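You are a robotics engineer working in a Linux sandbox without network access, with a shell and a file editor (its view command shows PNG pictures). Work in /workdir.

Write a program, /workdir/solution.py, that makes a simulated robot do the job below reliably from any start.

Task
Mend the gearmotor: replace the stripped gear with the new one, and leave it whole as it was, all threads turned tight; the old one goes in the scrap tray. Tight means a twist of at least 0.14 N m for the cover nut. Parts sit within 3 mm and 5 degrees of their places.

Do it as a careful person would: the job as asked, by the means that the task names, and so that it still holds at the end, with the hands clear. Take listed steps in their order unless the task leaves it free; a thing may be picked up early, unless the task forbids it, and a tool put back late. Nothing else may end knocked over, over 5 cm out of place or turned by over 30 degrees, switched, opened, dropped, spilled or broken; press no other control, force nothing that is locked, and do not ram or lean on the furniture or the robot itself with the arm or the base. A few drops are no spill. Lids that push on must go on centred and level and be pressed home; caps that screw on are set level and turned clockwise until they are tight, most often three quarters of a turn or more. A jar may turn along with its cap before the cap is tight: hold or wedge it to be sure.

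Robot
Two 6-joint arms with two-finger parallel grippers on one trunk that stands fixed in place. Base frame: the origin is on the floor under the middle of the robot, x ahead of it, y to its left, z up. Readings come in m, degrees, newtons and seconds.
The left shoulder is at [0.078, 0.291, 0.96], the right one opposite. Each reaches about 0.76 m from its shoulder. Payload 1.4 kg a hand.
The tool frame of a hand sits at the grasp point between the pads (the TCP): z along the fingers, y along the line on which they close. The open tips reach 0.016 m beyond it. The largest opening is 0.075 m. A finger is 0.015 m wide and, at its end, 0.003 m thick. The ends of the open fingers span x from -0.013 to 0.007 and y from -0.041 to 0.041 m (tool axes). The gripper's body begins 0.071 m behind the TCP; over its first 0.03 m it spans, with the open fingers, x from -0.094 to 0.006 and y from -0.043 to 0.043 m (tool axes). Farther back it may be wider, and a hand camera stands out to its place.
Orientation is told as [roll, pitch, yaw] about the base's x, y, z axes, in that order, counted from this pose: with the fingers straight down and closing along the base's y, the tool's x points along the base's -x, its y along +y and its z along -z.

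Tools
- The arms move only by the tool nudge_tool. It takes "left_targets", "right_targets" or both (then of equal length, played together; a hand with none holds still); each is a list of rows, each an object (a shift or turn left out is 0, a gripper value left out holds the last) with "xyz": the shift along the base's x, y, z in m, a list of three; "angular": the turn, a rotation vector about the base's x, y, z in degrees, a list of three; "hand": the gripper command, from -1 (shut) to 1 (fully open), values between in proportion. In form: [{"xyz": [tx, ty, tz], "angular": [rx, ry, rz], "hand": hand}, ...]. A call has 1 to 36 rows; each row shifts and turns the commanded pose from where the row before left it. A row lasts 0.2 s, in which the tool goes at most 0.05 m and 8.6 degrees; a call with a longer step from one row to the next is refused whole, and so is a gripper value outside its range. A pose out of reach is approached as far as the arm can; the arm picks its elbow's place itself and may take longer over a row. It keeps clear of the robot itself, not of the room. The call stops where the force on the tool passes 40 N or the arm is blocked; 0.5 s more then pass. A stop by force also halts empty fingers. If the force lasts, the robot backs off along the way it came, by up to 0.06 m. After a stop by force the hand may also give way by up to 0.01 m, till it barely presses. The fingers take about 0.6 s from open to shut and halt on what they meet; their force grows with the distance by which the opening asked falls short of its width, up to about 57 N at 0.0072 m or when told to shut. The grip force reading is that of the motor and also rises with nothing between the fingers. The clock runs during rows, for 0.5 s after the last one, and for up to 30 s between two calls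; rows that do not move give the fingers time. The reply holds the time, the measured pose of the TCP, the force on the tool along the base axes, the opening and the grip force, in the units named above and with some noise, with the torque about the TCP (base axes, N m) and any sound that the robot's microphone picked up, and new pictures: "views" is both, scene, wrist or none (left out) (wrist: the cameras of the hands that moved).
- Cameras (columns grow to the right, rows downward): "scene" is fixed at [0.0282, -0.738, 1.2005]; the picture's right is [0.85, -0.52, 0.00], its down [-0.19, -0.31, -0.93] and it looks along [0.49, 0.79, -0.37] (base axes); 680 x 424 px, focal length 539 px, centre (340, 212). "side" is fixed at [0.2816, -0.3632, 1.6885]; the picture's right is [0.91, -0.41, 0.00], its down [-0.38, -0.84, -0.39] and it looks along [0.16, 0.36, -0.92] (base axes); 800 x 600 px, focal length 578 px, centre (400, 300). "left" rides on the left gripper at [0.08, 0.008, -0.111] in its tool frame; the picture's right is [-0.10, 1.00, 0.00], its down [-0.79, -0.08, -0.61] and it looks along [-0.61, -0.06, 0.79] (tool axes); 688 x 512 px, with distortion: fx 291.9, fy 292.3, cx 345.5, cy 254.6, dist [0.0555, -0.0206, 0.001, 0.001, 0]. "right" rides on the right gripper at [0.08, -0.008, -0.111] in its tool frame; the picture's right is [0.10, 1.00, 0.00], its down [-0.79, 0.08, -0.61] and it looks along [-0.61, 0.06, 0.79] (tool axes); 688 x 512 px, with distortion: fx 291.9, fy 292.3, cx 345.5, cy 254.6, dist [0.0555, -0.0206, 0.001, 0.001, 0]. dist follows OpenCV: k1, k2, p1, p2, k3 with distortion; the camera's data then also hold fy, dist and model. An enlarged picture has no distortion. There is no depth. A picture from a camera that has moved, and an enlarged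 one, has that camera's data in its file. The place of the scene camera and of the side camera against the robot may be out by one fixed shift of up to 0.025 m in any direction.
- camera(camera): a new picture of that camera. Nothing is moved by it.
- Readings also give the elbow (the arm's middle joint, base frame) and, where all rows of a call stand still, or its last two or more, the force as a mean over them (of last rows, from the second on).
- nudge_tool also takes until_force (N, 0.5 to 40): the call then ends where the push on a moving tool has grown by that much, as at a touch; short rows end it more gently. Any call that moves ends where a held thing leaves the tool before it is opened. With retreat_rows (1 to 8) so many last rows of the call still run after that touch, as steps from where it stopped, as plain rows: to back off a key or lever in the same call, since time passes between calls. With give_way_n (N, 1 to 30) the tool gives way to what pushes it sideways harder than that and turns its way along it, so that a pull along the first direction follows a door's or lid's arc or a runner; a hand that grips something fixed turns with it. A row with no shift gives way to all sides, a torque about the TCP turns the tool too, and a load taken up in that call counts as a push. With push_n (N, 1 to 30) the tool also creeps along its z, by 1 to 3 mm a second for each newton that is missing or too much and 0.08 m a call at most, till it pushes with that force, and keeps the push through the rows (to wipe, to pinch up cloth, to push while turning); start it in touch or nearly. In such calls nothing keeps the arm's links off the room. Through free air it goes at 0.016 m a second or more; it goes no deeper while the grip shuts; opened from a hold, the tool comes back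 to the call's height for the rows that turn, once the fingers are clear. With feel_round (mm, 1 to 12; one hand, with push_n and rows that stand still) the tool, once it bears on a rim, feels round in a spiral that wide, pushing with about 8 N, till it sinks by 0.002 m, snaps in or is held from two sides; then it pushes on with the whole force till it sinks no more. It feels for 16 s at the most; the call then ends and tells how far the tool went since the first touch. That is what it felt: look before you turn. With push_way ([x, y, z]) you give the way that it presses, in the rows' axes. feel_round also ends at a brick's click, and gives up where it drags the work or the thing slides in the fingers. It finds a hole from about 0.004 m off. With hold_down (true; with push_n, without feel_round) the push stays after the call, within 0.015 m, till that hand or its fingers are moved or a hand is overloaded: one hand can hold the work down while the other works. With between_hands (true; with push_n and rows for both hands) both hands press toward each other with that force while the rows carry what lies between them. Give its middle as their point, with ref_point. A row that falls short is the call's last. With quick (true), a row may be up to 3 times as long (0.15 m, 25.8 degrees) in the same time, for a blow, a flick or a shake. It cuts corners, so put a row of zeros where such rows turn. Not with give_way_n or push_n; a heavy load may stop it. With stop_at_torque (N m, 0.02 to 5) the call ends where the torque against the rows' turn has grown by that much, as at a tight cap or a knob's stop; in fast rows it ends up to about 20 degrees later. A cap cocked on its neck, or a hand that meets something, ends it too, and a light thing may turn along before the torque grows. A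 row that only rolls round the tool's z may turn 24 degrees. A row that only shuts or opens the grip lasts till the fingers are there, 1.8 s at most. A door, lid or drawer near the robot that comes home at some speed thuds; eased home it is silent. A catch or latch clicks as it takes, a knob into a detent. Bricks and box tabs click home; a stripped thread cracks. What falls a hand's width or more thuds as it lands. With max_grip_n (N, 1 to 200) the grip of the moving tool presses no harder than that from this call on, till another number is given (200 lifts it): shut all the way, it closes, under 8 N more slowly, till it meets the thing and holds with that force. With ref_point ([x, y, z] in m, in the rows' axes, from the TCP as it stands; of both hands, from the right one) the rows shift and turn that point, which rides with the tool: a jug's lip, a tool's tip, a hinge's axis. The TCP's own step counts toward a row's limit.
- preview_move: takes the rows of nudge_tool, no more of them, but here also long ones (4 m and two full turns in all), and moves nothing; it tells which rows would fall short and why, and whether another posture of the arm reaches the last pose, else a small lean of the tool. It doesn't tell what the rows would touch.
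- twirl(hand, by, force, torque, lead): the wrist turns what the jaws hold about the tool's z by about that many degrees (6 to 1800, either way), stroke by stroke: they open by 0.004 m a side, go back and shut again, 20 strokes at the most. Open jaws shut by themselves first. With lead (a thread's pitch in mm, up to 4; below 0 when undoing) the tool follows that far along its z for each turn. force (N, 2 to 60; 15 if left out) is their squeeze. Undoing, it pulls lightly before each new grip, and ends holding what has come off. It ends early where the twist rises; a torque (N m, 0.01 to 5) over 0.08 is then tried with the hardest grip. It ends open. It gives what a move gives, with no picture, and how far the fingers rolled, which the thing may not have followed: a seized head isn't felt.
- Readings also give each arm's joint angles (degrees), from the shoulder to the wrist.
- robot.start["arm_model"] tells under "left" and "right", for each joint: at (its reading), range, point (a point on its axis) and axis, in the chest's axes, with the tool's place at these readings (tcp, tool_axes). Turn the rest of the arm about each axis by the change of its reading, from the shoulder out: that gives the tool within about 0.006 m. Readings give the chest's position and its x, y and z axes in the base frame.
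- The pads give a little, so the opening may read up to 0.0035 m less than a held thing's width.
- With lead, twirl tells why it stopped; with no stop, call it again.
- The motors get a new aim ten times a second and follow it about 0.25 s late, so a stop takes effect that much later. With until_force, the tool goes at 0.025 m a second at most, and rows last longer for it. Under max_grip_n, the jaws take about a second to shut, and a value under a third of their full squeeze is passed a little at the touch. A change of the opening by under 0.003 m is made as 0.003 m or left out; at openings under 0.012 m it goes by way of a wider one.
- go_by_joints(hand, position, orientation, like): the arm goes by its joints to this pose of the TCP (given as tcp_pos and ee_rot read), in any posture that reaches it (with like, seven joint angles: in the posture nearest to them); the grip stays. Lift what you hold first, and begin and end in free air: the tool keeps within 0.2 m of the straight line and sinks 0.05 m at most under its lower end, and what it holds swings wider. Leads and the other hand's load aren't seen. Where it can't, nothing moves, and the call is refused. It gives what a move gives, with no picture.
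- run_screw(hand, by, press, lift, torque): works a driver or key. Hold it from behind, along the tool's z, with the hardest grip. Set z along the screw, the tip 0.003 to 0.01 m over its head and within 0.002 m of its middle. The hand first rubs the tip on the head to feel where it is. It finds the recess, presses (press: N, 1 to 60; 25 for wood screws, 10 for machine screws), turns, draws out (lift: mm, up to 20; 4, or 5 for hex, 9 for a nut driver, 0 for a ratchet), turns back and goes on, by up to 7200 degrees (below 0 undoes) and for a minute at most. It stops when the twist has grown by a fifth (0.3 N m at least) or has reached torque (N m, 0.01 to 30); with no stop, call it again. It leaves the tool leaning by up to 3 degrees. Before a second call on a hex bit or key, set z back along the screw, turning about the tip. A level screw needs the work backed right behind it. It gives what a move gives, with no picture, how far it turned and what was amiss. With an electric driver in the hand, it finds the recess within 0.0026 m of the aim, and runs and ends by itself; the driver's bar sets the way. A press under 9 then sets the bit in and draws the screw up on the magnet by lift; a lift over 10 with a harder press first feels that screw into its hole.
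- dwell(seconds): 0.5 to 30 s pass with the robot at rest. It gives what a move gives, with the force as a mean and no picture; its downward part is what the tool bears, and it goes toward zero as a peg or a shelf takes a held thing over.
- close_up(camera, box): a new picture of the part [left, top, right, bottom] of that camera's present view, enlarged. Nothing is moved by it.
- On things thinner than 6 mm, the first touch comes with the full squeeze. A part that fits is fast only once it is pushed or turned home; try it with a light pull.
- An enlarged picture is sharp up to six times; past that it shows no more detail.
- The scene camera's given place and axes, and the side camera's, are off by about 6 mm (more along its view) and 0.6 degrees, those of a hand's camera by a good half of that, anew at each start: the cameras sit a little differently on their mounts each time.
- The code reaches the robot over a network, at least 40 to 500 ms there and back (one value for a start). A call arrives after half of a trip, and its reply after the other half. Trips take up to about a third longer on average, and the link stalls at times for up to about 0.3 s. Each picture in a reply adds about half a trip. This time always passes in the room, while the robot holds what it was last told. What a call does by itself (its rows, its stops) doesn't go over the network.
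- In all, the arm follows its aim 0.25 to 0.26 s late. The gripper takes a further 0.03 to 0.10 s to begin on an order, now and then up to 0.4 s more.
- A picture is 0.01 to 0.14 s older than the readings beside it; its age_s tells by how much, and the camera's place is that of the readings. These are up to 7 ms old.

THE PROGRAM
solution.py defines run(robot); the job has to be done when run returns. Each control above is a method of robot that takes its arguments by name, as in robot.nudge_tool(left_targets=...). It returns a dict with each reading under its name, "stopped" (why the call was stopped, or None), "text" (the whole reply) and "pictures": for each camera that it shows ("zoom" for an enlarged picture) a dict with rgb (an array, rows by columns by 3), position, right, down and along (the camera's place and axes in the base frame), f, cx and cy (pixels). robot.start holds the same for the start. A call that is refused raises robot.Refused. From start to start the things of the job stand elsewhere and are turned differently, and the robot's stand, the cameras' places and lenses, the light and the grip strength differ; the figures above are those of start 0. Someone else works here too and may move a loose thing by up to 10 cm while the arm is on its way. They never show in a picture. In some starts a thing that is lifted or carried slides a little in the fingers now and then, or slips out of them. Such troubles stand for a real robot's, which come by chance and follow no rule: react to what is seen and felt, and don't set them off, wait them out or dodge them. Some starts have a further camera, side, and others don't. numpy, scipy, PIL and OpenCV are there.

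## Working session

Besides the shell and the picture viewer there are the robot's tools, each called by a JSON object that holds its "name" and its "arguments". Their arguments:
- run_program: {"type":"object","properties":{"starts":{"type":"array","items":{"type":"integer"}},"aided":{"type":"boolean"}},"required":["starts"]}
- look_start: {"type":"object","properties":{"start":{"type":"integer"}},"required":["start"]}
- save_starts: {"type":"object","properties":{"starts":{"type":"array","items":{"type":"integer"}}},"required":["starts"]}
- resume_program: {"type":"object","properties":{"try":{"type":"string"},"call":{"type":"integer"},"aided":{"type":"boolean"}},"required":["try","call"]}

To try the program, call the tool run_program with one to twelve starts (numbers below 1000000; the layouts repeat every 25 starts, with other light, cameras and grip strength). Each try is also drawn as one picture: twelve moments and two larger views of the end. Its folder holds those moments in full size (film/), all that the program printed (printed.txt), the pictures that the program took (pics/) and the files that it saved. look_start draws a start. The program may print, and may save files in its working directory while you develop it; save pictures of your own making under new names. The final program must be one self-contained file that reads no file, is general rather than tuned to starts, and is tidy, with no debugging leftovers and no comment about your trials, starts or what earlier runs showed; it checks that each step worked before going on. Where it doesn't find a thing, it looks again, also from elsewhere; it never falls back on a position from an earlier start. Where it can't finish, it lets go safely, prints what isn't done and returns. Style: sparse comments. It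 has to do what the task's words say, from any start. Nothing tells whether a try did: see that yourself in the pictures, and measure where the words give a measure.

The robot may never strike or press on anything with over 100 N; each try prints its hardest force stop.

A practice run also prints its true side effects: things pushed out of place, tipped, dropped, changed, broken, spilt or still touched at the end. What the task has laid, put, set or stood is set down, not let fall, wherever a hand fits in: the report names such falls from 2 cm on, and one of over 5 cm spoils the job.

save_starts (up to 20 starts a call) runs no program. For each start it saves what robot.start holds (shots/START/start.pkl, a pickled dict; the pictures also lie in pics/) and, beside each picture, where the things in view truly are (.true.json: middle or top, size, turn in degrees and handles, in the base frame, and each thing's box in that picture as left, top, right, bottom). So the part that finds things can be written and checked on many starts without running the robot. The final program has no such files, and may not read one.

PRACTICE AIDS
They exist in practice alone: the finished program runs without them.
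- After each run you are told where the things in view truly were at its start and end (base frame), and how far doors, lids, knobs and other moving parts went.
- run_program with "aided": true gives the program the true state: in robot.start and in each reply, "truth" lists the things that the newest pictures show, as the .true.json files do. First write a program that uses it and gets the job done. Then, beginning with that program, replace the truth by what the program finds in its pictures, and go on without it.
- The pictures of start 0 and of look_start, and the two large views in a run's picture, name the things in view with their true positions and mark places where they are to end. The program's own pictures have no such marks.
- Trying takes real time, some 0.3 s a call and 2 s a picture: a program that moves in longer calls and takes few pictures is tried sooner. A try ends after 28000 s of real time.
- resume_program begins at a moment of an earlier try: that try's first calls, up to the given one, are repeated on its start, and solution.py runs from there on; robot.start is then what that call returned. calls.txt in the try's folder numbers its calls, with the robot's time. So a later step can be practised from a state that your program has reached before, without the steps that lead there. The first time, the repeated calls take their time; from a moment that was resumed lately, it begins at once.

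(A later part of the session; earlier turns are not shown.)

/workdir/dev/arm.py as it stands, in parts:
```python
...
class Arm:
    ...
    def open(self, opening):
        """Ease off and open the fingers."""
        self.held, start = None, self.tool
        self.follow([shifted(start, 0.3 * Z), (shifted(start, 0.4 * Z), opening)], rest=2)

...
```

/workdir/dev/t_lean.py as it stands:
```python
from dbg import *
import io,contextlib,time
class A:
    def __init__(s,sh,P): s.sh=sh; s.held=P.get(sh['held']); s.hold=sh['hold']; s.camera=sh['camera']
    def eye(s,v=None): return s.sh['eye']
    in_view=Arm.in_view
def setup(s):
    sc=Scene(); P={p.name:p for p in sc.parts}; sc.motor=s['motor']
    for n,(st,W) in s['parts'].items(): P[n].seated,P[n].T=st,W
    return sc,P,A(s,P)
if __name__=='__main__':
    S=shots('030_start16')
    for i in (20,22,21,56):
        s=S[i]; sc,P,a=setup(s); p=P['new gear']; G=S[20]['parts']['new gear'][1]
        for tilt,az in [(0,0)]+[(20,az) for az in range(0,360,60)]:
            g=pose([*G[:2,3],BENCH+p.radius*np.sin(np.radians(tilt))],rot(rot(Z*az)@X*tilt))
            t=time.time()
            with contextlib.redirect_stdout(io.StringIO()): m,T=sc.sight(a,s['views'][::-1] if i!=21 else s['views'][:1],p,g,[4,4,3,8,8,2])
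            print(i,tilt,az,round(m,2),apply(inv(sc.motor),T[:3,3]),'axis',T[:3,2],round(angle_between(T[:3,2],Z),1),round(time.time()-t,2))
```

```bash
cd /workdir && sed -n 436,562p solution.py; sed -n 1024,1060p solution.py; sed -n 1365,1530p solution.py
```

```text
def frame_solids():
    solids = [block((-130, 130), (-45, 45), (0, 8), STEEL, 1), block((-108, 108), (-26, 26), (46, 51), STEEL, 1),
              Round(-80.4, 0, 5, 51, 58.5, HIDDEN, False)]
    for s in (-1, 1):
        solids += [block((100 * s, 120 * s), (-30, 30), (6, 46), BLUE, 2),
                   block((108 * s, 120 * s), (-30, 30), (46, 51), BLUE, 1.2),
                   Round(POST * s, 0, 5, 51, POST_TOP, STEEL), Round(POST * s, 0, 2.5, POST_TOP, STUD_TOP - 1.5, STEEL)]
        for t in (-1, 1):
            solids += [block((103 * s, 120 * s), (15 * t, 25 * t), (51, 55), BLACK, 1),
                       Round(114 * s, 20 * t, 2.9, 55.9, 56, STEEL), Round(123 * s, 38 * t, 3.4, 8.8, 9, STEEL)]
    for u, seat, top in PINS:
        solids += [Round(u, 0, 4.1, 51, seat, STEEL), Round(u, 0, 2, seat, top - 0.7, STEEL)]
    return solids


class Part:
    """A loose part. The fingertips hold it at a height above its foot, where its neck is so wide.
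    Its entry is the height above its seat at which it meets its pin. A round part that was dropped
    may lie at one of its resting tilts, and is then held across its girth."""

    def __init__(self, name, stuff, solids, home, height, neck, radius, entry=0.0, girth=0.0, rests=()):
        self.name, self.stuff, self.solids, self.home = name, stuff, solids, home
        self.height, self.neck, self.radius, self.entry = height, neck, radius, entry
        self.girth, self.rests = girth, rests
        self.points, self.core = np.vstack([solid.rim() for solid in solids]), solids[0].centre
        self.bore = SHAFT * X if name == 'cover' else np.zeros(3)
        self.middle = min(self.core[2] + 2, 17.0)
        self.seated, self.T, self.last, self.berth = home is not None, None, None, None
        self.rise, self.decoys, self.former = 0.0, [], None
        self.square, self.dropped, self.fallen = True, False, False

    @property
    def width(self):
        return self.girth if self.fallen else self.neck

    @property
    def at_home(self):
        return self.seated and self.rise < 0.28 * self.entry

    def lose(self, last, dropped=False):
        """It has to be looked for, beginning at its last pose."""
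        self.last, self.T, self.seated, self.dropped = last, None, False, self.dropped or dropped

    def canted(self, by):
        """How it comes to lie when fingers that lean sideways by an angle shut on it."""
        return pose(Z * self.height, rot(X * by)) @ pose(-Z * self.height)

    def lyings(self, point):
        """The poses other than upright in which it might lie on a point."""
        for tilt in (17, *self.rests * self.dropped) if self.rests else ():
            for azimuth in range(0, 360, {17: 60, 180: 360}.get(tilt, 30)):
                T = pose(point, rot(rot(Z * azimuth) @ X * tilt)) @ pose(-self.core)
                yield shifted(T, Z * (point[2] - apply(T, self.points)[:, 2].min()))


def gear(name, stuff, pin, radius, pinion=12.0):
    u, seat, top = PINS[pin]
    metal = stuff in (STEEL, BRASS)
    solids = [Round(0, 0, radius, 0, 4.9, SHADE) if metal else Round(0, 0, radius, 0, 5, stuff)]
    bore = stuff if metal else SHADE
    if metal:  # only their faces have their own colour, the flanks mirror the mat
        solids += [Round(0, 0, radius, 4.9, 5, stuff, False), Round(0, 0, radius - 0.1, -0.05, 0, stuff, False)]
    solids += [Round(0, 0, 2.2, -0.1, 0, bore, samples=24)]
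    if u == SHAFT:
        solids += [Round(0, 0, 7.1, 5, 11, stuff), Round(0, 0, 3, 11, 35.3, stuff), Round(0, 0, 2.2, 35.9, 36, stuff)]
        return Part(name, stuff, solids, pose([u, 0, seat]), 20, 6, radius, top - seat, 2 * radius - 2, (122,))
    solids += [Round(0, 0, pinion / 2 + 1, 5, 14.9, stuff, False), Round(0, 0, 2.2, 14.9, 15, bore, samples=24)]
    return Part(name, stuff, solids, pose([u, 0, seat]), 6, pinion, radius, top - seat, 2 * radius - 2, (142, 180))


def cover():
    rib = block((-60, 30.1), (-4.1, 4.1), (4, 16), STEEL, 1.2)
    rib.sharp = True
    solids = [block((-108, 108), (-14, 14), (0, 6), STEEL), rib, Round(SHAFT, 0, 8, 6, 11, BRASS),
              Round(SHAFT, 0, 3.5, 10.95, 11.05, SHADE), *(Round(u, 0, 3, 5.95, 6.05, MAT) for u in (-POST, POST))]
    return Part('cover', STEEL, solids, pose([0, 0, POST_TOP]), 7.5, 8, 109, SHAFT_TOP - POST_TOP)


def nut(name, u):
    solids = [Round(0, 0, *sizes, BRASS) for sizes in ((10, 4.4, 12.8), (6, 0, 4.4), (2.5, 12.9, 13), (3.4, -0.1, 0))]
    return Part(name, BRASS, solids, pose([u, 0, COVER_TOP]), 4.5, 20, 10, STUD_TOP - COVER_TOP, 20, (48, 90, 180))


def tray():
    walls = [block((-65, 65), (44 * s, 50 * s), (0, 35), RED) for s in (-1, 1)]
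    walls += [block((59 * s, 65 * s), (-50, 50), (0, 35), RED) for s in (-1, 1)]
    return Part('scrap tray', RED, walls + [block((-65, 65), (-50, 50), (0, 4), RED, tracked=False)], None, 0, 0, 82)


def finger_solids(width, calibrating=False):
    """The gripper in the tool frame, as the hand camera sees it."""
    tip = [(4.5, 0.1, 16), (-5.8, 0.1, 16), (4.5, 1.9, 16), (-5.8, 1.9, 16), (6, 0.1, 14.5), (6, 2.4, 14.5),
           (6, -0.2, -8), (6, 6.4, -8), (-22.1, -0.2, -8), (-22.1, 4, -8)]
    root = [(7, -0.7, -3), (7, 7, -3), (-20, -0.7, -3), (-20, 7, -3),
            (7, 0, -55), (7, 38, -48), (-92, 0, -55), (-92, 38, -48)]
    solids = [block((-96, 10), (-48, 48), (-150, -53), HIDDEN, tracked=False)]
    stuff = BLACK if calibrating else HIDDEN
    for s in (-1, 1):
        solids += [Hull((np.array(tip) + Y * width / 2) * [1, s, 1], stuff, tracked=calibrating),
                   Hull((np.array(root) + Y * width / 2) * [1, s, 1], HIDDEN, tracked=False)]
    return solids


def hand_clearance(T, opening, points):
    """The least distance of points from the hand at a pose."""
    p = apply(inv(T), points)
    p = p[(norm(p - [-10, 0, -60], axis=1) < 190)]
    if not len(p):
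        return 60.0
    beside = np.c_[p[:, 0], np.abs(p[:, 1]) - opening / 2, p[:, 2]]
    return min(60.0, *(s.distance(beside).min() for s in FINGER), *(s.distance(p).min() for s in HAND))


FINGER = finger_solids(0.0)[-2:]
HAND = [block((-96, 10), (-48, 48), (-240, -53), HIDDEN), block((55, 110), (-30, 30), (-150, -95), HIDDEN)]
HAND_POINTS = np.vstack([solid.points for solid in FINGER + HAND])
STAND = block((-100, 172), (-444, 444), (803, 865), HIDDEN, tracked=False)  # the plate that carries the arms
STAND_POINTS = STAND.rim()


# ---------------------------------------------------------------- the arms

TIP = np.array([-1.0, 0.0, 16.0])
FRICTION = np.array([0.145, 0.33, 0.28, 0.28, 0.27, 0.145])  # how far each joint trails its command

        return False

    def footprint(self, part, T, margin=0.0):
        cells = (apply(T, part.points)[:, 1::-1] - self.cells[0, 0, 1::-1]) / self.CELL
        return self.gaps(filled(self.mat.shape, cells) > 0) <= margin

    def gaps(self, free):
        return self.CELL * cv2.distanceTransform((~free).astype(np.uint8), cv2.DIST_L2, 5)

    def raise_terrain(self):
        """What isn't bare bench or a known thing counts as a heap that gets higher toward its middle."""
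        local = apply(inv(self.motor), self.cells)
        behind = (self.cells - self.motor[:3, 3]) @ self.back
        known = (np.abs(local[..., 0]) < 136) & (np.abs(behind) < 50) | self.low
        hull = filled(self.mat.shape, cv2.findNonZero(self.mat.astype(np.uint8)))
        free = self.mat | known | (cv2.erode(hull, np.ones((5, 5))) == 0) & (behind < 0)
        gap = self.gaps(free)
        count, label = cv2.connectedComponents((~free).astype(np.uint8))
        deep = np.array([gap[label == k].max(initial=0) for k in range(count)])[label] > 45
        height = np.where(deep, np.minimum(1.5 * gap + 5, 280), np.minimum(gap + 2, 22))
        keep = ~free & (gap < 200) & ((gap < 40) | (np.indices(gap.shape) % 2 == 0).all(0))
        self.terrain = np.vstack([(self.cells + height[..., None] * Z)[keep], STAND_POINTS])

    def obstacles(self, near, but=()):
        things = [apply(self.where(p), p.points) for p in self.parts if p not in but and self.where(p) is not None]
        points = np.vstack([self.terrain, apply(self.motor, self.frame_points), *things])
        return points[norm(points[:, :2] - near[:2], axis=1) < 200]


# ---------------------------------------------------------------- handling

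CRUISE = BENCH + 128
PITCHES = (-35, -25, -12, 0, 15, 30, 45)
CANTS = (0, -5, 5, -10, 10, -15, 15)
LOOKOUTS = ((-38, 330), (-15, 400, 215), (15, 330), (50, 270), (25, 250))
FAR_LOOKOUTS = ((0, 400, 38), (10, 460, 32), (25, 380, 30), (-15, 340, 42))

    def take(self, arm, part, hold, cants=(0,)):
        def facing(T):
            return T if part is self.scene.cover else turned(T, yaw_of(G[:3, 0]))

        G = self.way(arm, part, self.scene.where(part), hold, cants)[1]
        grasp = inv(facing(self.scene.where(part))) @ G @ inv(hold)
        self.seize(arm, part, hold, lambda T: facing(T) @ grasp)

    def seize(self, arm, part, hold, grasp):
        """Close in on a part and lift it. The grasp gives the hand's pose for the part's, which each look corrects."""
        def over(height):
            return shifted(grasp(self.scene.where(part)), Z * height)

        self.use(arm)
        self.travel(arm, self.aloft(arm, over(25)), opening=part.width + 11, exact=False)
        self.check_place(arm, part, False)
        arm.place(over(20), 9, 80)
        self.check_place(arm, part, True)
        arm.place(over(0))
        arm.follow([0.0])
        self.lift(arm, part, over(0) @ hold)

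    def confirm(self, arm, part):
        """Shut fingers that don't hold the part leave its place in doubt."""
        if not arm.grips(part):
            part.lose(self.scene.where(part), True)
            raise Trouble(f'the fingers missed the {part.name}')

    def lift(self, arm, part, T):
        """Raise the gripped part from its pose, straight up while it is on a pin."""
        self.confirm(arm, part)
        arm.held, arm.hold = part, inv(arm.tool) @ T
        if part.square and part.T is not None:
            part.former = part.T
        guided, part.seated, part.T, part.rise, part.decoys = part.seated, False, None, 0.0, []
        start = arm.tool
        if guided:
            arm.go(shifted(start, Z * (part.entry + 5)), 25)
        arm.go(self.aloft(arm, start), 60)

    def hover(self, arm, T):
        """Carry the load to over a pose, and look."""
        self.travel(arm, self.aloft(arm, self.way(arm, arm.held, T, arm.hold)[1] @ inv(arm.hold)), exact=False)
        view = arm.look()
        self.scene.fix(arm, [view])
        return view

    def set_down(self, arm, T):
        """Lower the load till what lies under it takes it over."""
        part = arm.held
        G = self.way(arm, part, T, arm.hold)[1]
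        self.travel(arm, shifted(G, 8 * Z) @ inv(arm.hold))
        for depth in (5, 9, 13, 17):
            arm.go(shifted(G, -depth * Z) @ inv(arm.hold), 20)
            if arm.load[2, 3] > G[2, 3] - depth + 2:
                break
        part.T, part.square, part.berth = pose([*arm.load[:2, 3], G[2, 3]], G[:3, :3]), True, None
        arm.open(part.width + 11)
        arm.go(shifted(arm.tool, 30 * Z))
        if part.fallen:
            part.lose(part.T, True)

    def put_aside(self, arm, holds, near):
        """Set the load on a free place or, failing that, where it lay before."""
        part, scene = arm.held, self.scene
        for _ in range(4):
            T, part.berth = self.spot(part, holds, near) if part.berth is None else part.berth, None
            if T is None or scene.still_bare(arm, self.hover(arm, T), scene.footprint(part, T, 8)):
                break
        if T is None and part.former is None:
            raise Trouble(f'there is no free place for the {part.name}')
        self.set_down(arm, part.former if T is None else T)

    # Standing a fallen part up

    def astride(self, part, heading, pitch, T):
        """The hand's pose across the girth of a part at T, as deep as the bench allows."""
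        H = pose(apply(T, part.core), hand_turn(heading, pitch)) @ pose(5 * Z - TIP)
        return shifted(H, Z * max(0.0, BENCH + 2 - apply(H, HAND_POINTS)[:, 2].min()))

    def turn_over(self, part):
        """Take a fallen part with the hand leaning one way, and set it down leaning the other way."""
        T, options = part.T, []
        points, level = self.scene.obstacles(T[:3, 3], [part]), angle_between(T[:3, 2], -Z) < 15
        for arm, turn, pitch in itertools.product(self.ready, range(0, 360, 20 if level else 180), PITCHES):
            heading = yaw_of(T[:3, 2]) + turn
            H = self.astride(part, heading, pitch, T)
            slack = min(arm.slack(H), arm.slack(self.aloft(arm, H)) + 5, 15)
            if slack > 2 and hand_clearance(H, part.width + 11, points) > 2:
                for then in PITCHES:
                    end = hand_at(0, 0, then)
                    G = end @ inv(H) @ T
                    lowest = np.vstack([apply(G, part.points), apply(end, HAND_POINTS)])[:, 2].min()
                    hold = inv(end) @ pose([*apply(G, part.core)[:2], lowest])
                    cost = angle_between(G[:3, 2], Z) + (abs(pitch) + abs(then)) / 20 - slack / 3
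                    options.append((cost, arm, then, hold, functools.partial(self.astride, part, heading, pitch)))
        tried = set()
        for _, arm, then, hold, grasp in sorted(options, key=rank):
            if (arm, then) not in tried:
                tried.add((arm, then))
                part.berth = self.spot(part, [(arm, hold)], T[:3, 3])
                if part.berth is not None:
                    self.seize(arm, part, hold, grasp)
                    return self.put_aside(arm, [(arm, hold)], T[:3, 3])
        part.lose(T)
        raise Trouble(f'the fallen {part.name} can\'t be reached')


# ---------------------------------------------------------------- the job

NUT_OPENING = 29.0
SNUG, TIGHT, HARD, FIRM = 0.1, 0.19, 0.24, 0.34  # twists in N m, beyond that of the empty hand


def spiral(radius, pitch=1.0, step=0.9):
    points, angle = [], 4.0
    while pitch * angle < 2 * np.pi * radius:
        r = pitch * angle / (2 * np.pi)
        points.append(rot(Z * np.degrees(angle)) @ X * r)
        angle += min(step / r, 1.0)
    return points


class Job(Hands):
    """Fitting parts, turning nuts, and the order of it all."""

    def mount(self, arm):
        """Thread the held gear or cover onto its pin and lower it onto its seat."""
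        part, scene = arm.held, self.scene
        G, entry = self.way(arm, part, scene.motor @ part.home, arm.hold)[1], part.entry

        def at(height, aside=0.0, turn=0.0):
            return shifted(G, Z * height + aside) @ pose(part.bore, rot(Z * turn)) @ pose(-part.bore) @ inv(arm.hold)

        def height():
            return (apply(arm.load, part.bore) - G[:3, 3])[2]

        def push(aside=0.0):
            """Try for the pin. Where the part goes on, the pin is."""
            steps = arm.glide(at(entry - 0.5, aside), 4.5)
            steps += [at(entry - depth, aside) for depth in (3, 5, 7)]
            arm.follow(arm.line(arm.tool, steps[0], 50) + steps[1:])
            entered = height() < entry - 4.5
            G[:3, 3] += entered * aside
            return entered

        def seek(radius):
            if part is scene.cover:  # the loose shaft would sway along with a sliding cover
                return any(push(rot(Z * way) @ X * (radius - 1)) for way in (0, 120, 240, 60, 180, 300))
            arm.follow([at(entry - 4.5, aside) for aside in spiral(radius)] + [at(entry - 4.5), at(entry - 7)])
            return height() < entry - 4.5

        def waggle(level, swings):
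            """Press to under a level, turning to and fro and drawing lengthwise, till the part sinks that far."""
            aside = np.zeros(3)
            for by, along in ((0, 0), *swings):
                time = np.linspace(-1, 1, 60 * bool(by))
                steps = [at(level, aside + along * t * scene.motor[:3, 0], by * np.sin(4 * np.pi * t)) for t in time]
                arm.follow(arm.line(arm.tool, at(level, aside), 20) + steps + [at(level, aside), at(level - 3, aside)])
                if height() < max(level + 0.5, 4):
                    return
                if by and part is scene.cover:  # the soft arm slides outward as it presses
                    aside -= 0.8 * scene.back * (scene.back @ (apply(arm.load, part.bore) - apply(G, part.bore)))
            raise Trouble(f'the {part.name} would not go down')

        if part is scene.cover:  # the last look at the motor has to be from beside it
```

View /workdir/runs/065_start444/pics/189_zoom.png

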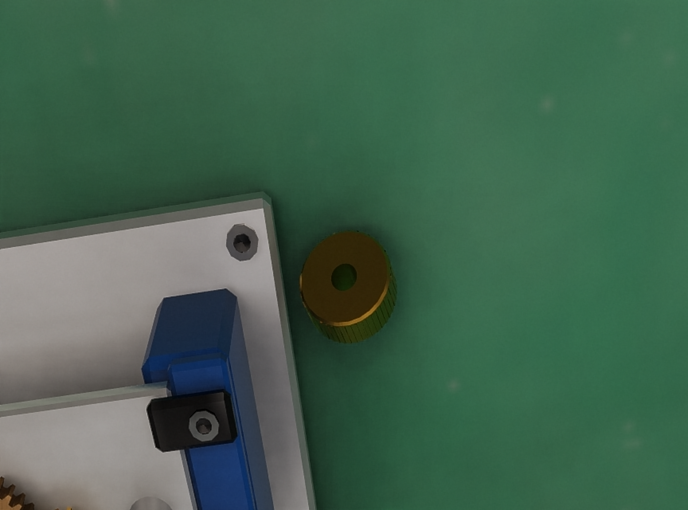

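```bash
cd /workdir && sed -n 1680,1853p solution.py; sed -n 60,95p runs/065_start444/calls.txt | tr '\n' ';'; cat dev/full.py | head -60
```

```text
            means.append(np.mean(twists[-2:]))
            slipped = min(means[-1], max(means[:-5], default=0)) > HARD or arm.width < width - 0.9
            if means[-1] > firm or slipped or len(means) > 4 and max(means) < SNUG / 2:
                break
        return max(means[-6:])

    # The steps. Each can be begun again from wherever its part has got to.

    def best(self, part, T):
        mark, arm, hold = self.choose(part, [T])
        if mark <= 0:
            raise Trouble(f'the {part.name} can\'t be reached')
        return arm, hold

    def stage(self, part, goal):
        """Set a part on a free place from which it can be taken to a goal."""
        def merit(pair):
            (mark, arm, _), (next_mark, next_arm, _) = pair
            return mark + next_mark + 0.6 * (arm is next_arm) + 0.2 * (arm is self.busy)

        T = self.scene.where(part)
        cants = (0,) if part.seated or self.choose(part, [T])[0] > 0.5 else CANTS
        here = [self.choose(part, [T], [arm], cants) for arm in self.ready]
        there = [self.choose(part, [goal], [arm]) for arm in self.ready]
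        for first, second in sorted(itertools.product(here, there), key=merit, reverse=True):
            holds = [first[1:], second[1:]]
            berth = self.spot(part, holds, goal[:3, 3]) if min(first[0], second[0]) > 0 else None
            if berth is not None:
                part.berth = berth
                if part.seated and part in self.scene.nuts:
                    self.unscrew(first[1], part, first[2])
                else:
                    self.take(first[1], part, first[2], cants)
                return self.put_aside(first[1], holds, goal[:3, 3])
        if not part.seated:
            part.lose(T)
        raise Trouble(f'the {part.name} can\'t be brought within reach')

    def fetch(self, part, goal):
        """Take a part in a hold that also serves at the goal."""
        mark, arm, hold = self.choose(part, [self.scene.where(part), goal])
        if not part.square or mark < max(0.01, self.choose(part, [goal])[0] / 2):
            self.stage(part, goal)
            _, arm, hold = self.choose(part, [part.T, goal])
        self.take(arm, part, hold)
        return arm, hold

    def remove(self, part):
        if part.seated or not part.square:
            self.stage(part, self.scene.motor @ part.home)

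    def scrapped(self, part):
        tray, T = self.scene.tray.T, self.scene.where(part)
        return part is self.scene.old and tray is not None and (np.abs((inv(tray) @ T)[:3, 3]) < [55, 40, 30]).all()

    def in_tray(self, mark):
        """A place on the tray's floor: its middle, unless another one gets a better mark."""
        places = [self.scene.tray.T @ pose([u, v, 4]) for u in (0, -25, 25) for v in (0, -12, 12)]
        return max(places, key=lambda T: min(mark(T), 0.8))

    def scrap(self, part):
        scene, tray = self.scene, self.scene.tray
        if tray.T is None:
            self.find(tray)
        if self.scrapped(part) and (part.fallen or self.choose(part, [part.T])[0] <= 0):
            return
        place = self.in_tray(lambda T: self.choose(part, [T])[0])
        arm, _ = self.fetch(part, place)
        for _ in range(2):
            mark, T = self.spy(arm, self.hover(arm, place), tray)
            if mark < 0.42:
                tray.lose(tray.T)
                raise Trouble('the scrap tray is not where it was')
            moved = norm((T - tray.T)[:3, 3])
            self.locate(tray, T)
            place = self.in_tray(lambda T: self.way(arm, part, T, arm.hold)[0])
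            if self.way(arm, part, place, arm.hold)[0] <= 0:
                raise Trouble('the scrap tray is out of reach')
            if moved < 20:
                break
        self.set_down(arm, place)
        mark, part.T = scene.sight(arm, self.look(arm, part, place), part, part.T, (3, 3, 2, 1, 1, 1))
        if mark < 0.35:
            part.lose(place, True)
            self.find(part)
        if not self.scrapped(part):
            raise Trouble(f'the {part.name} is not in the tray')

    def refit(self, part):
        if not part.at_home:
            self.mount(self.fetch(part, self.scene.motor @ part.home)[0])

    def fasten(self, nut, firm=FIRM):
        home = self.scene.motor @ nut.home
        if nut.seated:
            arm, hold = self.best(nut, home)
            low, high = self.circle(arm, nut, hold, 25, (0, 1))
            arm.place(self.at_nut(nut, hold, high, nut.rise))
        else:
            arm, hold = self.fetch(nut, home)
            low, high = self.start_nut(arm)
        self.run_down(arm, nut, hold, low, high, firm)

    def recheck(self, nut):
        """The last try of a nut is lighter, to stir the other one less."""
        self.fasten(nut, HARD)

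    def recover(self, part):
        """Get the hand clear after a mishap, and the part into a known place."""
        arm = self.busy
        if arm.held is not None and not arm.grips(part):
            part.lose(arm.load, True)
            arm.held = None
        if arm.held is None:
            arm.open(max(arm.width, part.width + 11))
        arm.go(self.aloft(arm, shifted(arm.tool, 20 * Z)), 40)
        if arm.held is not None:
            self.put_aside(arm, [(arm, arm.hold)], arm.load[:3, 3])
        if self.scene.where(part) is None:
            self.find(part)

    def insist(self, step, part):
        for attempt in range(12):
            try:
                if attempt:
                    self.recover(part)
                if not part.fallen or self.scrapped(part):
                    return step(part)
                self.turn_over(part)
            except Trouble as trouble:
                print(f'Trouble: {trouble}.')
        raise Lost(f'the {part.name} could not be dealt with')

    def plan(self):
        """The nuts are tightened in turns, as each can slacken the other."""
        scene = self.scene
        return ([(self.remove, part) for part in (*scene.nuts, scene.cover, *scene.gears[::-1])]
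                + [(self.scrap, scene.old)]
                + [(self.refit, part) for part in (scene.new, *scene.gears, scene.cover)]
                + [(self.fasten, nut) for nut in 4 * scene.nuts]
                + [(self.recheck, nut) for nut in scene.nuts])

    def prepare(self):
        self.survey()
        motor, lid, old = self.scene.motor, self.scene.cover, self.scene.old
        # Keep room for the long cover, and a place where the hands can pass a gear to each other.
        lid.berth = self.spot(lid, [self.best(lid, motor @ lid.home)], motor[:3, 3])
        old.berth = self.spot(old, [(arm, self.holds(old)[2]) for arm in self.ready], motor[:3, 3])

    def withdraw(self):
        """Set down whatever is held, and take the hand away."""
        arm = self.busy
        if arm is not None:
            if arm.held is not None and arm.grips(arm.held):
                self.put_aside(arm, [(arm, arm.hold)], arm.load[:3, 3])
            arm.open(max(arm.width, NUT_OPENING))
            self.use(None)


def run(robot):
    job = Job(robot)
    todo = job.plan()
    try:
        job.prepare()
        while todo:
            job.insist(*todo[0])
            todo.pop(0)
    except (Lost, Trouble, robot.Refused) as trouble:
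        undone = dict.fromkeys(f'{step.__name__} the {part.name}' for step, part in todo)
        print(f'Stopped: {trouble}. Not done:', ', '.join(undone))
    try:
        job.withdraw()
    except (Trouble, robot.Refused) as trouble:
        print(f'The hand is not clear: {trouble}.')
60 77.5 s nudge_tool;61 79.1 s nudge_tool;62 80.8 s nudge_tool;63 84.2 s nudge_tool;64 88.4 s nudge_tool;65 91.7 s nudge_tool;66 95.7 s nudge_tool;67 98.9 s nudge_tool;68 103.2 s nudge_tool;69 106.4 s nudge_tool;70 110.6 s nudge_tool;71 113.9 s nudge_tool;72 118.1 s nudge_tool;73 121.3 s nudge_tool;74 125.6 s nudge_tool;75 128.8 s nudge_tool;76 133.1 s nudge_tool;77 136.4 s nudge_tool;78 140.4 s nudge_tool;79 143.6 s nudge_tool;80 144.9 s nudge_tool;81 145.7 s nudge_tool;82 150.3 s nudge_tool;83 153.6 s nudge_tool;84 154.8 s nudge_tool;85 156.0 s nudge_tool;86 160.0 s nudge_tool;87 161.4 s nudge_tool;88 162.8 s nudge_tool;89 164.5 s nudge_tool;90 165.4 s nudge_tool;91 165.6 s camera;92 166.0 s close_up;93 166.9 s close_up;94 169.2 s nudge_tool;95 170.7 s nudge_tool;"""Runs the job with logs, and saves the state after each step so that a try can be resumed."""
import job
from job import *
import pickle,traceback,time,os,json
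np.set_printoptions(suppress=True,linewidth=220,precision=2,legacy='1.25')
class Counted:
    def __init__(s,robot,n=0): s.robot,s.n,s.start,s.Refused=robot,n,robot.start,robot.Refused
    def __getattr__(s,k):
        f=getattr(s.robot,k)
        def g(**a): s.n+=1; return f(**a)
        return g
def dump(h,name):
    keep=[(a.robot,a.reply) for a in h.arms]; r=h.robot; h.robot=None; w=[a.whole.image for a in h.arms]; cells=h.scene.cells; h.scene.cells=None
    for a in h.arms: a.robot=a.reply=a.whole.image=None
    pickle.dump(h,open(name,'wb'))
    for a,(x,y),im in zip(h.arms,keep,w): a.robot,a.reply,a.whole.image=x,y,im
    h.robot=r; h.scene.cells=cells
def restore(robot,path):
    o=pickle.load(open('/workdir/runs/'+path,'rb')); h=Job.__new__(Job); h.robot=robot; sc=h.scene=Scene(); h.arms=[]; h.busy=None
    for k in('motor','mat','low','terrain'): setattr(sc,k,getattr(o.scene,k))
    P={p.name:p for p in sc.parts}
    for p in o.scene.parts:
        for k in('seated','T','last','berth','rise','square','decoys','dropped','fallen'): setattr(P[p.name],k,getattr(p,k,False))
    for b in o.arms:
        a=Arm.__new__(Arm); a.__dict__.update(b.__dict__); a.robot=robot; a.note(robot.start); a.held=b.held and P[b.held.name]; h.arms.append(a)
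        if b is o.busy: h.busy=a
    return h
def dump_shots():
    pickle.dump(dict(log=LOG),open('log.pkl','wb'))
def run(robot,state=None,first=0,last=99):
    robot=Counted(robot); t0=time.time()
    h=Job(robot) if state is None else restore(robot,state); todo=h.plan()
    try:
        if state is None: h.prepare()
        for k in range(first,min(last+1,len(todo))):
            dump(h,f'state{k}.pkl'); print(f'STEP {k} call {robot.n} real {time.time()-t0:.0f}',flush=True)
            h.insist(*todo[k])
        print('DONE')
    except Exception: traceback.print_exc(file=__import__('sys').stdout)
    try: h.withdraw()
    except Exception: traceback.print_exc(file=__import__('sys').stdout)
    dump_shots()
    print('\n'*3+'.'*1500)
```

```bash
cd /workdir; sed -n 916,1003p solution.py; sed -n 1110,1137p solution.py; sed -n 1150,1161p solution.py; sed -n 1192,1324p solution.py; cat dev/t_flip.py | head -50
```

```text
    def around(self, arm, view, part=None):
        """All known bodies but one in a view's frame."""
        eye = arm.eye(view)
        motor = inv(eye) @ self.motor
        return arm.in_view(view, part) + [(self.frame, motor), ([STAND], inv(eye))] + self.bodies(motor, eye, part)

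    def sight(self, arm, views, part, guess, spread):
        """Fit a part to views near a guess. Returns how well its edges bear it out (0..1), and its pose."""
        eye, others = arm.eye(views[0]), self.around(arm, views[0], part)
        spread = np.diag(np.array(spread, float) * [1, 1, 1, 1, 1, 1 if part.radius > 50 else 0.001]) ** 2
        T, _, met, _ = track(views, part.solids, inv(eye) @ guess, spread, lambda T: others)
        # The part's size in the picture tells its distance only to about a hundredth.
        ray = eye[:3, :3] @ T[:3, 3]
        doubt = ((0.02 if part.radius > 50 else 0.012) * ray[2]) ** 2
        T = shifted(eye @ T, ray / ray[2] * (guess - eye @ T)[2, 3] * doubt / (doubt + spread[2, 2]))
        return met, T

    def tinted(self, arm, view, part, T):
        """Whether the view has the part's colour where the part would show."""
        T = inv(arm.eye(view)) @ T
        outline = view.project(apply(T, part.points))
        pixels = np.linspace(np.maximum(outline.min(0), 0), np.minimum(outline.max(0), view.size - 1), 40).T
        pixels = np.dstack(np.meshgrid(*pixels)).reshape(-1, 2)
        depth, stuff = cast([(part.solids, T)], np.zeros(3), view.rays(pixels))
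        shows = (stuff == part.stuff) & (depth < cast(self.around(arm, view, part), np.zeros(3), view.rays(pixels))[0])
        return view.sample(pixels[None], view.likeness(part.stuff))[0, shows].sum() > 0.4 * max(shows.sum(), 30)

    def recognise(self, arm, views, part, guess, spread, unsure):
        """Like sight, but if unsure, try the other ways in which the part might lie."""
        def credit(fit, bias):
            """Nothing sinks into the bench. An overturned nut also has an upright one's edges, so it wins a tie."""
            sunk = max(0.0, BENCH - 1 - apply(fit[1], part.points)[:, 2].min())
            return fit[0] - 0.03 * sunk + (0.06 if part in self.nuts and fit[1][2, 2] < -0.9 else bias), *fit

        mark, T = fit = self.sight(arm, views, part, guess, spread)
        if unsure and (part.dropped or 0.2 < mark < 0.8):
            level = max(BENCH, apply(guess, part.points)[:, 2].min())
            lyings = part.lyings(np.r_[apply(T if mark > 0.2 else guess, part.core)[:2], level])
            others = [credit(self.sight(arm, views, part, lying, (3, 3, 3, 9, 9, 0)), -0.06) for lying in lyings]
            _, mark, T = max([credit(fit, 0.0), *others], key=rank)
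        return mark, T

    def hidden(self, part, T, eye):
        """The share of a part that the motor's frame or the robot's stand hides from a camera."""
        sights = apply(T, part.points[::5]) - eye[:3, 3]
        depth, _ = cast([(self.frame, self.motor), ([STAND], np.eye(4))], eye[:3, 3], unit(sights))
        return np.mean(depth < norm(sights, axis=1) - 3)

    def on_pin(self, arm, views, part):
        """How well the views bear out a part on its pin or stud, and how high it stands over its seat."""
        home, others = inv(arm.eye(views[0])) @ self.motor @ part.home, self.around(arm, views[0], part)
        spread = np.diag([0.5, 0.5, 2.0, 0.5, 0.5, 0.5]) ** 2
        fits = [track(views, part.solids, home @ pose(Z * rise), spread, lambda T: others)
                for rise in np.arange(0, part.entry, 6)]
        fits = [(met, (inv(home) @ T)[2, 3]) for T, _, met, _ in fits]
        mark, rise = max(fits, key=lambda fit: fit[0] - 0.02 * abs(fit[1]))
        return mark, max(0.0, rise)

    def patches(self, arm, view, part, level=0.0):
        """Poses on a level where a view shows a patch of the part's colour and size, each with a mark up to 1."""
        pixels = np.dstack(np.meshgrid(np.arange(1.5, view.size[0], 4), np.arange(1.5, view.size[1], 4)))
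        depth, stuff = cast(self.around(arm, view, part), np.zeros(3), view.rays(pixels.reshape(-1, 2)))
        akin = next(kin for kin in ([STEEL, WHITE], [BRASS, BROWN], [part.stuff]) if part.stuff in kin)
        depth = np.where(np.isin(stuff, akin), 1.0, np.minimum(depth, 5000)).astype(np.float32)
        depth = cv2.erode(depth.reshape(pixels.shape[:2]), np.ones((2, 2)))
        seen = apply(inv(arm.eye(view)), self.cells + Z * (level + part.middle))
        pixel = view.project(seen)
        shows = view.inside(pixel) & (view.sample(pixel / 4 - 0.4, depth) > norm(seen, axis=-1) - 15)
        shows &= seen[..., 2] > 0.5 * norm(seen, axis=-1)
        like = view.sample(pixel, view.likeness(part.stuff)) * shows
        local, behind = np.abs(apply(inv(self.motor), self.cells)), (self.cells - self.motor[:3, 3]) @ self.back
        allowed = (local[..., 0] < 135) & (local[..., 1] < (35 if level else 60))
        charted = self.gaps(self.mat | self.low) < min(part.radius, 50) + 16
        allowed |= (level == 0) & charted & (norm(local, axis=-1) < 560) & (behind < 200)
        found, size = [], int(part.radius / self.CELL) + 5
        for turn in range(0, 360 if part is self.cover else 180, 10) if part.radius > 50 else (0,):
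            corners = (rot(Z * turn) @ part.points.T).T[:, 1::-1] / self.CELL + size
            foot = filled((2 * size + 1,) * 2, corners).astype(np.float32)
            ring = cv2.dilate(foot, np.ones((9, 9))) - cv2.dilate(foot, np.ones((3, 3)))
            inner, outer = ([cv2.filter2D(a.astype(np.float32), -1, k / k.sum()) for a in (like, shows)]
                            for k in (foot, ring))
            mark = allowed * (inner[0] / (0.75 * inner[1] + 0.25) - outer[0] / (outer[1] + 0.1))
            peaks = np.argwhere((mark > 0.25) & (mark == cv2.dilate(mark, np.ones((size, size)))))
            found += [(mark[i, j], pose(self.cells[i, j] + Z * level, rot(Z * turn))) for i, j in peaks]
        return sorted(found, key=lambda patch: -patch[0])

    # The bench

    def holds(self, part):
        return [inv(hand_at(Z * (part.height + 5 * np.sin(np.radians(pitch))), heading, pitch))
                for pitch in (0, 10, 20, 30, 40) for heading in ((0, 180) if part is self.scene.cover else (0,))]

    def way(self, arm, part, T, hold, cants=(0,)):
        """The best turn for a part at T in this hold, with a mark that is negative if it won't do."""
        scene, facing = self.scene, yaw_of(self.scene.back)
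        points, best = None, (-9.0, T)
        headings = facing + np.arange(-165, 181, 15)
        if part.fallen:  # across the arm, where the wrist can lean far to either side
            headings = yaw_of(T[:3, 3] - arm.chain.base) + np.array([-100, -85, -70, 70, 85, 100])
        turns = [T] if part is scene.cover else [turned(T, heading) for heading in headings]
        for turn, cant in itertools.product(turns, cants):
            G = turn @ part.canted(cant)
            H = G @ inv(hold)
            high = shifted(H, Z * max(0.0, CRUISE - T[2, 3]))
            slack = min(arm.slack(H), arm.slack(high) + 5)
            if slack < 1:
                continue
            points = scene.obstacles(T[:3, 3], [part]) if points is None else points
            clear = min(hand_clearance(H, part.width + 11, points), hand_clearance(high, part.width + 11, points) - 5)
            hidden = scene.hidden(part, T, shifted(H, 15 * Z) @ arm.camera)
            askance = abs(wrap(yaw_of(-H[:3, 0]) - facing)) / 300 + angle_between(H[:3, 2], -Z) / 200
            cramped = max(0.0, 1 - hand_clearance(H, part.width + 11, STAND_POINTS) / 25)
            mark = min(slack / 16, 1) + min(clear / 8, 1) - askance - (hidden + cramped) / 2 - abs(cant) / 30
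            best = max(best, (mark if clear > 1 else min(mark, 0) + clear - 1.5, G), key=rank)
        return best

    def mark(self, arm, part, T, hold, cants):
        if part in self.scene.nuts and T[2, 3] > BENCH + POST_TOP:
            low, high = self.stroke(arm, part, hold, 9.0)
            return (high - low - 30 - 1.5 * angle_between(hold[2, :3], -Z)) / 100
        return self.way(arm, part, T, hold, cants)[0]

    def choose(self, part, places, arms=None, cants=(0,)):
        """The mark, arm and hold that serve best at all the places."""
        options = [(min(self.mark(arm, part, T, hold, cants) for T in places), arm, hold)
                   for arm in arms or self.ready for hold in self.holds(part)]
        return max(options, key=lambda option: option[0] + 0.15 * (option[1] is self.busy and option[0] > 0))

    def close_view(self, arm, part, T):
        middle, field = apply(T, Z * part.middle), np.clip(6 * part.radius - 15, 55, 115)
        return arm.look(middle, np.clip(norm(middle - arm.eye()[:3, 3]) / field, 1.3, 4))

    def look(self, arm, part, T):
        """A close and a whole view of a part's place. They also correct the arm by the motor."""
        views = [arm.look(), self.close_view(arm, part, T)]
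        if arm.held is not self.scene.cover:  # it hides the motor
            self.scene.fix(arm, views)
        return views if part.radius > 50 else views[::-1]

    def check_place(self, arm, part, close):
        """See that a loose part is where it is thought to be, and correct that. A close hand shades its colour."""
        scene = self.scene
        views = self.look(arm, part, scene.where(part))
        if part.seated or scene.hidden(part, part.T, arm.eye()) > 0.6:
            return
        spread = (3, 3, 1.5, 1, 1, 2) if close else (5, 5, 2, 1, 1, 4)
        mark, T = scene.recognise(arm, views, part, part.T, spread, part.dropped or not part.square)
        if mark < 0.42 or not (close and mark > 0.6 or scene.tinted(arm, views[0], part, T)):
            part.decoys.append(part.T[:3, 3])
            part.lose(part.T)
            raise Trouble(f'the {part.name} is not where it was')
        if angle_between(T[:3, 2], part.T[:3, 2]) > 22:
            self.locate(part, T)
            raise Trouble(f'the {part.name} lies otherwise than it seemed')
        part.T = T

    def check_hold(self, arm, pushed=False):
        """See how the part lies in the fingers. A push may have tipped it, but only a clear view can tell."""
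        part = arm.held
        views = self.look(arm, part, arm.load)
        for spread, need in (((2, 2, 1.5, 1, 3 if pushed else 1, 2), 0.7), ((2, 2, 1.5, 0.3, 0.3, 2), 0.35),
                             ((0.2 * part.radius + 2, 3, 4, 6, 8, 3), 0.5)):
            mark, T = self.scene.sight(arm, views, part, arm.load, spread)
            if mark > need:
                arm.hold = inv(arm.tool) @ T
                return
        raise Trouble(f'the {part.name} has shifted in the fingers')

    def check_seat(self, arm, part):
        """See that a part that was let go sits right down in its place."""
        home = self.scene.motor @ part.home
        mark, part.rise = self.scene.on_pin(arm, self.look(arm, part, home), part)
        if mark < 0.35:
            part.lose(home, True)
            raise Trouble(f'the {part.name} is not in its place')
        if not part.at_home:
            raise Trouble(f'the {part.name} stands too high')
        part.rise = 0.0

    def spy(self, arm, view, part, present=False):
        """The mark and pose of the best likeness of a loose part in a view. A present view can be enlarged."""
        scene = self.scene
        patches = scene.patches(arm, view, part)[:3]
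        if present and part is not scene.tray:
            patches += scene.patches(arm, view, part, DECK)[:1]
        spread = (12, 12, 1.5, 1, 1, 8) if part is scene.tray else (4, 4, 3, 5, 5, 5)
        twins = [apply(nut.T, nut.core) for nut in scene.nuts if part in scene.nuts and nut.T is not None]
        fits = [(0.0, None)]
        for _, T in patches:
            if sum(norm(T[:3, 3] - decoy) < 12 for decoy in part.decoys) < 2:
                views = [self.close_view(arm, part, T), view] if present and part.radius < 50 else [view]
                mark, T = scene.recognise(arm, views, part, T, spread, True)
                if all(norm(apply(T, part.core) - twin) > 12 for twin in twins):
                    fits.append((mark * scene.tinted(arm, views[0], part, T), T))
        return max(fits, key=rank)

    def vantage(self, point):
        """An arm and a pose from which its camera looks down on a point as steeply as it can, or None."""
        options = []
        for arm, turn, lean in itertools.product(self.ready, (0, -40, 40, -75, 75), (8, 25)):
            out = rot(Z * yaw_of(point - arm.chain.base))
            R = out @ rot(-Y * lean) @ hand_turn(turn, 0)
            for short in range(-60, 300, 30):
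                eye = np.r_[point[:2], BENCH + 300] - out @ (X * short + rot(Z * turn) @ X * 90)
                T = pose(eye - R @ arm.camera[:3, 3], R)
                column, row = arm.whole.project(apply(inv(T @ arm.camera), point)) / arm.whole.size
                fine = abs(column - 0.5) < 0.35 and 0.14 < row < 0.4 and arm.slack(T) > 2 and arm.joints_for(T)[2] < 120
                if fine and hand_clearance(T, 75, self.scene.obstacles(T[:3, 3])) > 20:
                    options.append((norm((eye - point)[:2]) + abs(turn) / 4 + 50 * (arm is not self.busy), arm, T))
        return min(options, key=rank)[1:] if options else None

    def inspect(self, point):
        """Look down on a point, and bring the chart up to date. Returns the arm and its view, or None."""
        vantage = self.vantage(point)
        if vantage is None:
            return None
        arm, T = vantage
        self.use(arm)
        self.travel(arm, T, 200, exact=False)
        view = arm.look()
        self.scene.fix(arm, [view])
        self.scene.chart(view, arm.eye(view))
        self.scene.raise_terrain()
        return arm, view

    def find(self, part):
        """Search for a part, from where it was last seen outward."""
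        scene = self.scene
        last = scene.motor[:3, 3] + 70 * scene.back if part.last is None else part.last[:3, 3]
        points = [apply(scene.motor, X * u) + behind * scene.back
                  for u in range(-260, 521, 130) for behind in (70, -110, -240)]
        points = [last] + sorted(points, key=lambda point: norm(point - last))
        for count, point in enumerate(2 * points):
            if count == len(points):
                part.decoys, part.dropped = [], True
            try:
                seen = self.inspect(point)
            except Trouble:
                continue
            if seen is None:
                continue
            arm, view = seen
            mark, T = self.spy(arm, view, part, True)
            if point is last and part.home is not None and norm((last - apply(scene.motor, part.home[:3, 3]))[:2]) < 12:
                seated, rise = scene.on_pin(arm, [self.close_view(arm, part, scene.motor @ part.home), view], part)
                if seated > max(mark, 0.55):
                    part.seated, part.square, part.fallen = True, True, False
                    part.rise = min(rise, THREAD_START) if part in scene.nuts else rise
                    return
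            if mark > 0.55:
                self.locate(part, T)
                return
        raise Lost(f'the {part.name} is nowhere to be seen')

    def locate(self, part, T):
        tilt = angle_between(T[:3, 2], Z)
        part.square, part.fallen = part is self.scene.tray or tilt < 4 and T[2, 3] < BENCH + 3, tilt > 35
        part.T = pose([*T[:2, 3], BENCH], rot(Z * yaw_of(T[:3, 0]))) if part.square else T
        self.scene.low |= self.scene.footprint(part, T, 8)
        self.scene.raise_terrain()

from t_lean import *
import re,sys
def study(s,name,G=None,label=''):
    sc,P,a=setup(s); p=P[name]; G=p.T if G is None else G; views=s['views'][::-1] if s['views'][0] is not s['views'][1] else s['views'][:1]
    p.dropped=True; out={}
    with contextlib.redirect_stdout(io.StringIO()):
        m,T=sc.sight(a,views,p,G,(4,4,3,5,5,5)); out['g']=(m,T)
        foot=np.r_[apply(T if m>0.2 else G,p.core)[:2],BENCH]
        for L in [pose(foot)]+list(p.lyings(foot)):
            k=round(angle_between(L[:3,2],Z)); f=sc.sight(a,views,p,L,(3,3,3,9,9,0)); out[k]=max(out.get(k,(0,T)),f,key=rank)
    print(label,name,' | '.join(f'{k}: {m:.2f} t{angle_between(T[:3,2],Z):.0f} z{apply(T,p.points)[:,2].min()-BENCH:.1f}' for k,(m,T) in out.items()))
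if __name__=='__main__':
    S=shots('031_start121')
    for i in (3,4,5): study(S[i],'first nut',S[4]['parts']['first nut'][1],f'flipped {i}')
    S=shots('030_start14')
    for i in (47,48): study(S[i],'first nut',None,f'flipped {i} '+S[i]['tag'])
    for r in ('031_start100','031_start112'):
        S=shots(r)
        for i,s in enumerate(S):
            if s['tag'].startswith('over') and not s['parts'][s['tag'][5:]][0] and 'cover' not in s['tag']: study(s,s['tag'][5:],None,f'upright {i}')
```

```bash
cd /workdir && ls runs/065_start444/pics/*.png | tail -32 | xargs -n1 basename | tr '\n' ' '; cat runs/065_start444/pics/189_zoom.json; python - <<'E'
from PIL import Image
import glob
fs=sorted(glob.glob('/workdir/runs/065_start444/pics/*zoom.png'))[-18:][:9]
W=Image.new('RGB',(1376,1024))
for k,f in enumerate(fs): W.paste(Image.open(f).resize((458,341)),(458*(k%3),341*(k//3)))
W.save('/tmp/m444.png'); print(fs)
E
```

```text
064_left.png 068_left.png 111_left.png 112_zoom.png 113_zoom.png 119_left.png 120_zoom.png 126_left.png 127_zoom.png 132_left.png 133_zoom.png 134_zoom.png 135_zoom.png 142_left.png 143_zoom.png 149_left.png 150_zoom.png 151_zoom.png 152_zoom.png 158_left.png 159_zoom.png 160_zoom.png 166_left.png 167_zoom.png 168_zoom.png 174_left.png 175_zoom.png 181_left.png 182_zoom.png 188_left.png 189_zoom.png 190_zoom.png {"position": [0.4031, 0.2808, 1.0361], "right": [0.1285, 0.9915, -0.0206], "down": [0.6988, -0.0759, 0.7113], "along": [0.7036, -0.1057, -0.7026], "f": 1180.9, "cx": 330.5, "cy": 957.8, "age_s": 0.018}['/workdir/runs/065_start444/pics/113_zoom.png', '/workdir/runs/065_start444/pics/120_zoom.png', '/workdir/runs/065_start444/pics/127_zoom.png', '/workdir/runs/065_start444/pics/133_zoom.png', '/workdir/runs/065_start444/pics/134_zoom.png',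 '/workdir/runs/065_start444/pics/135_zoom.png', '/workdir/runs/065_start444/pics/143_zoom.png', '/workdir/runs/065_start444/pics/150_zoom.png', '/workdir/runs/065_start444/pics/151_zoom.png']
```

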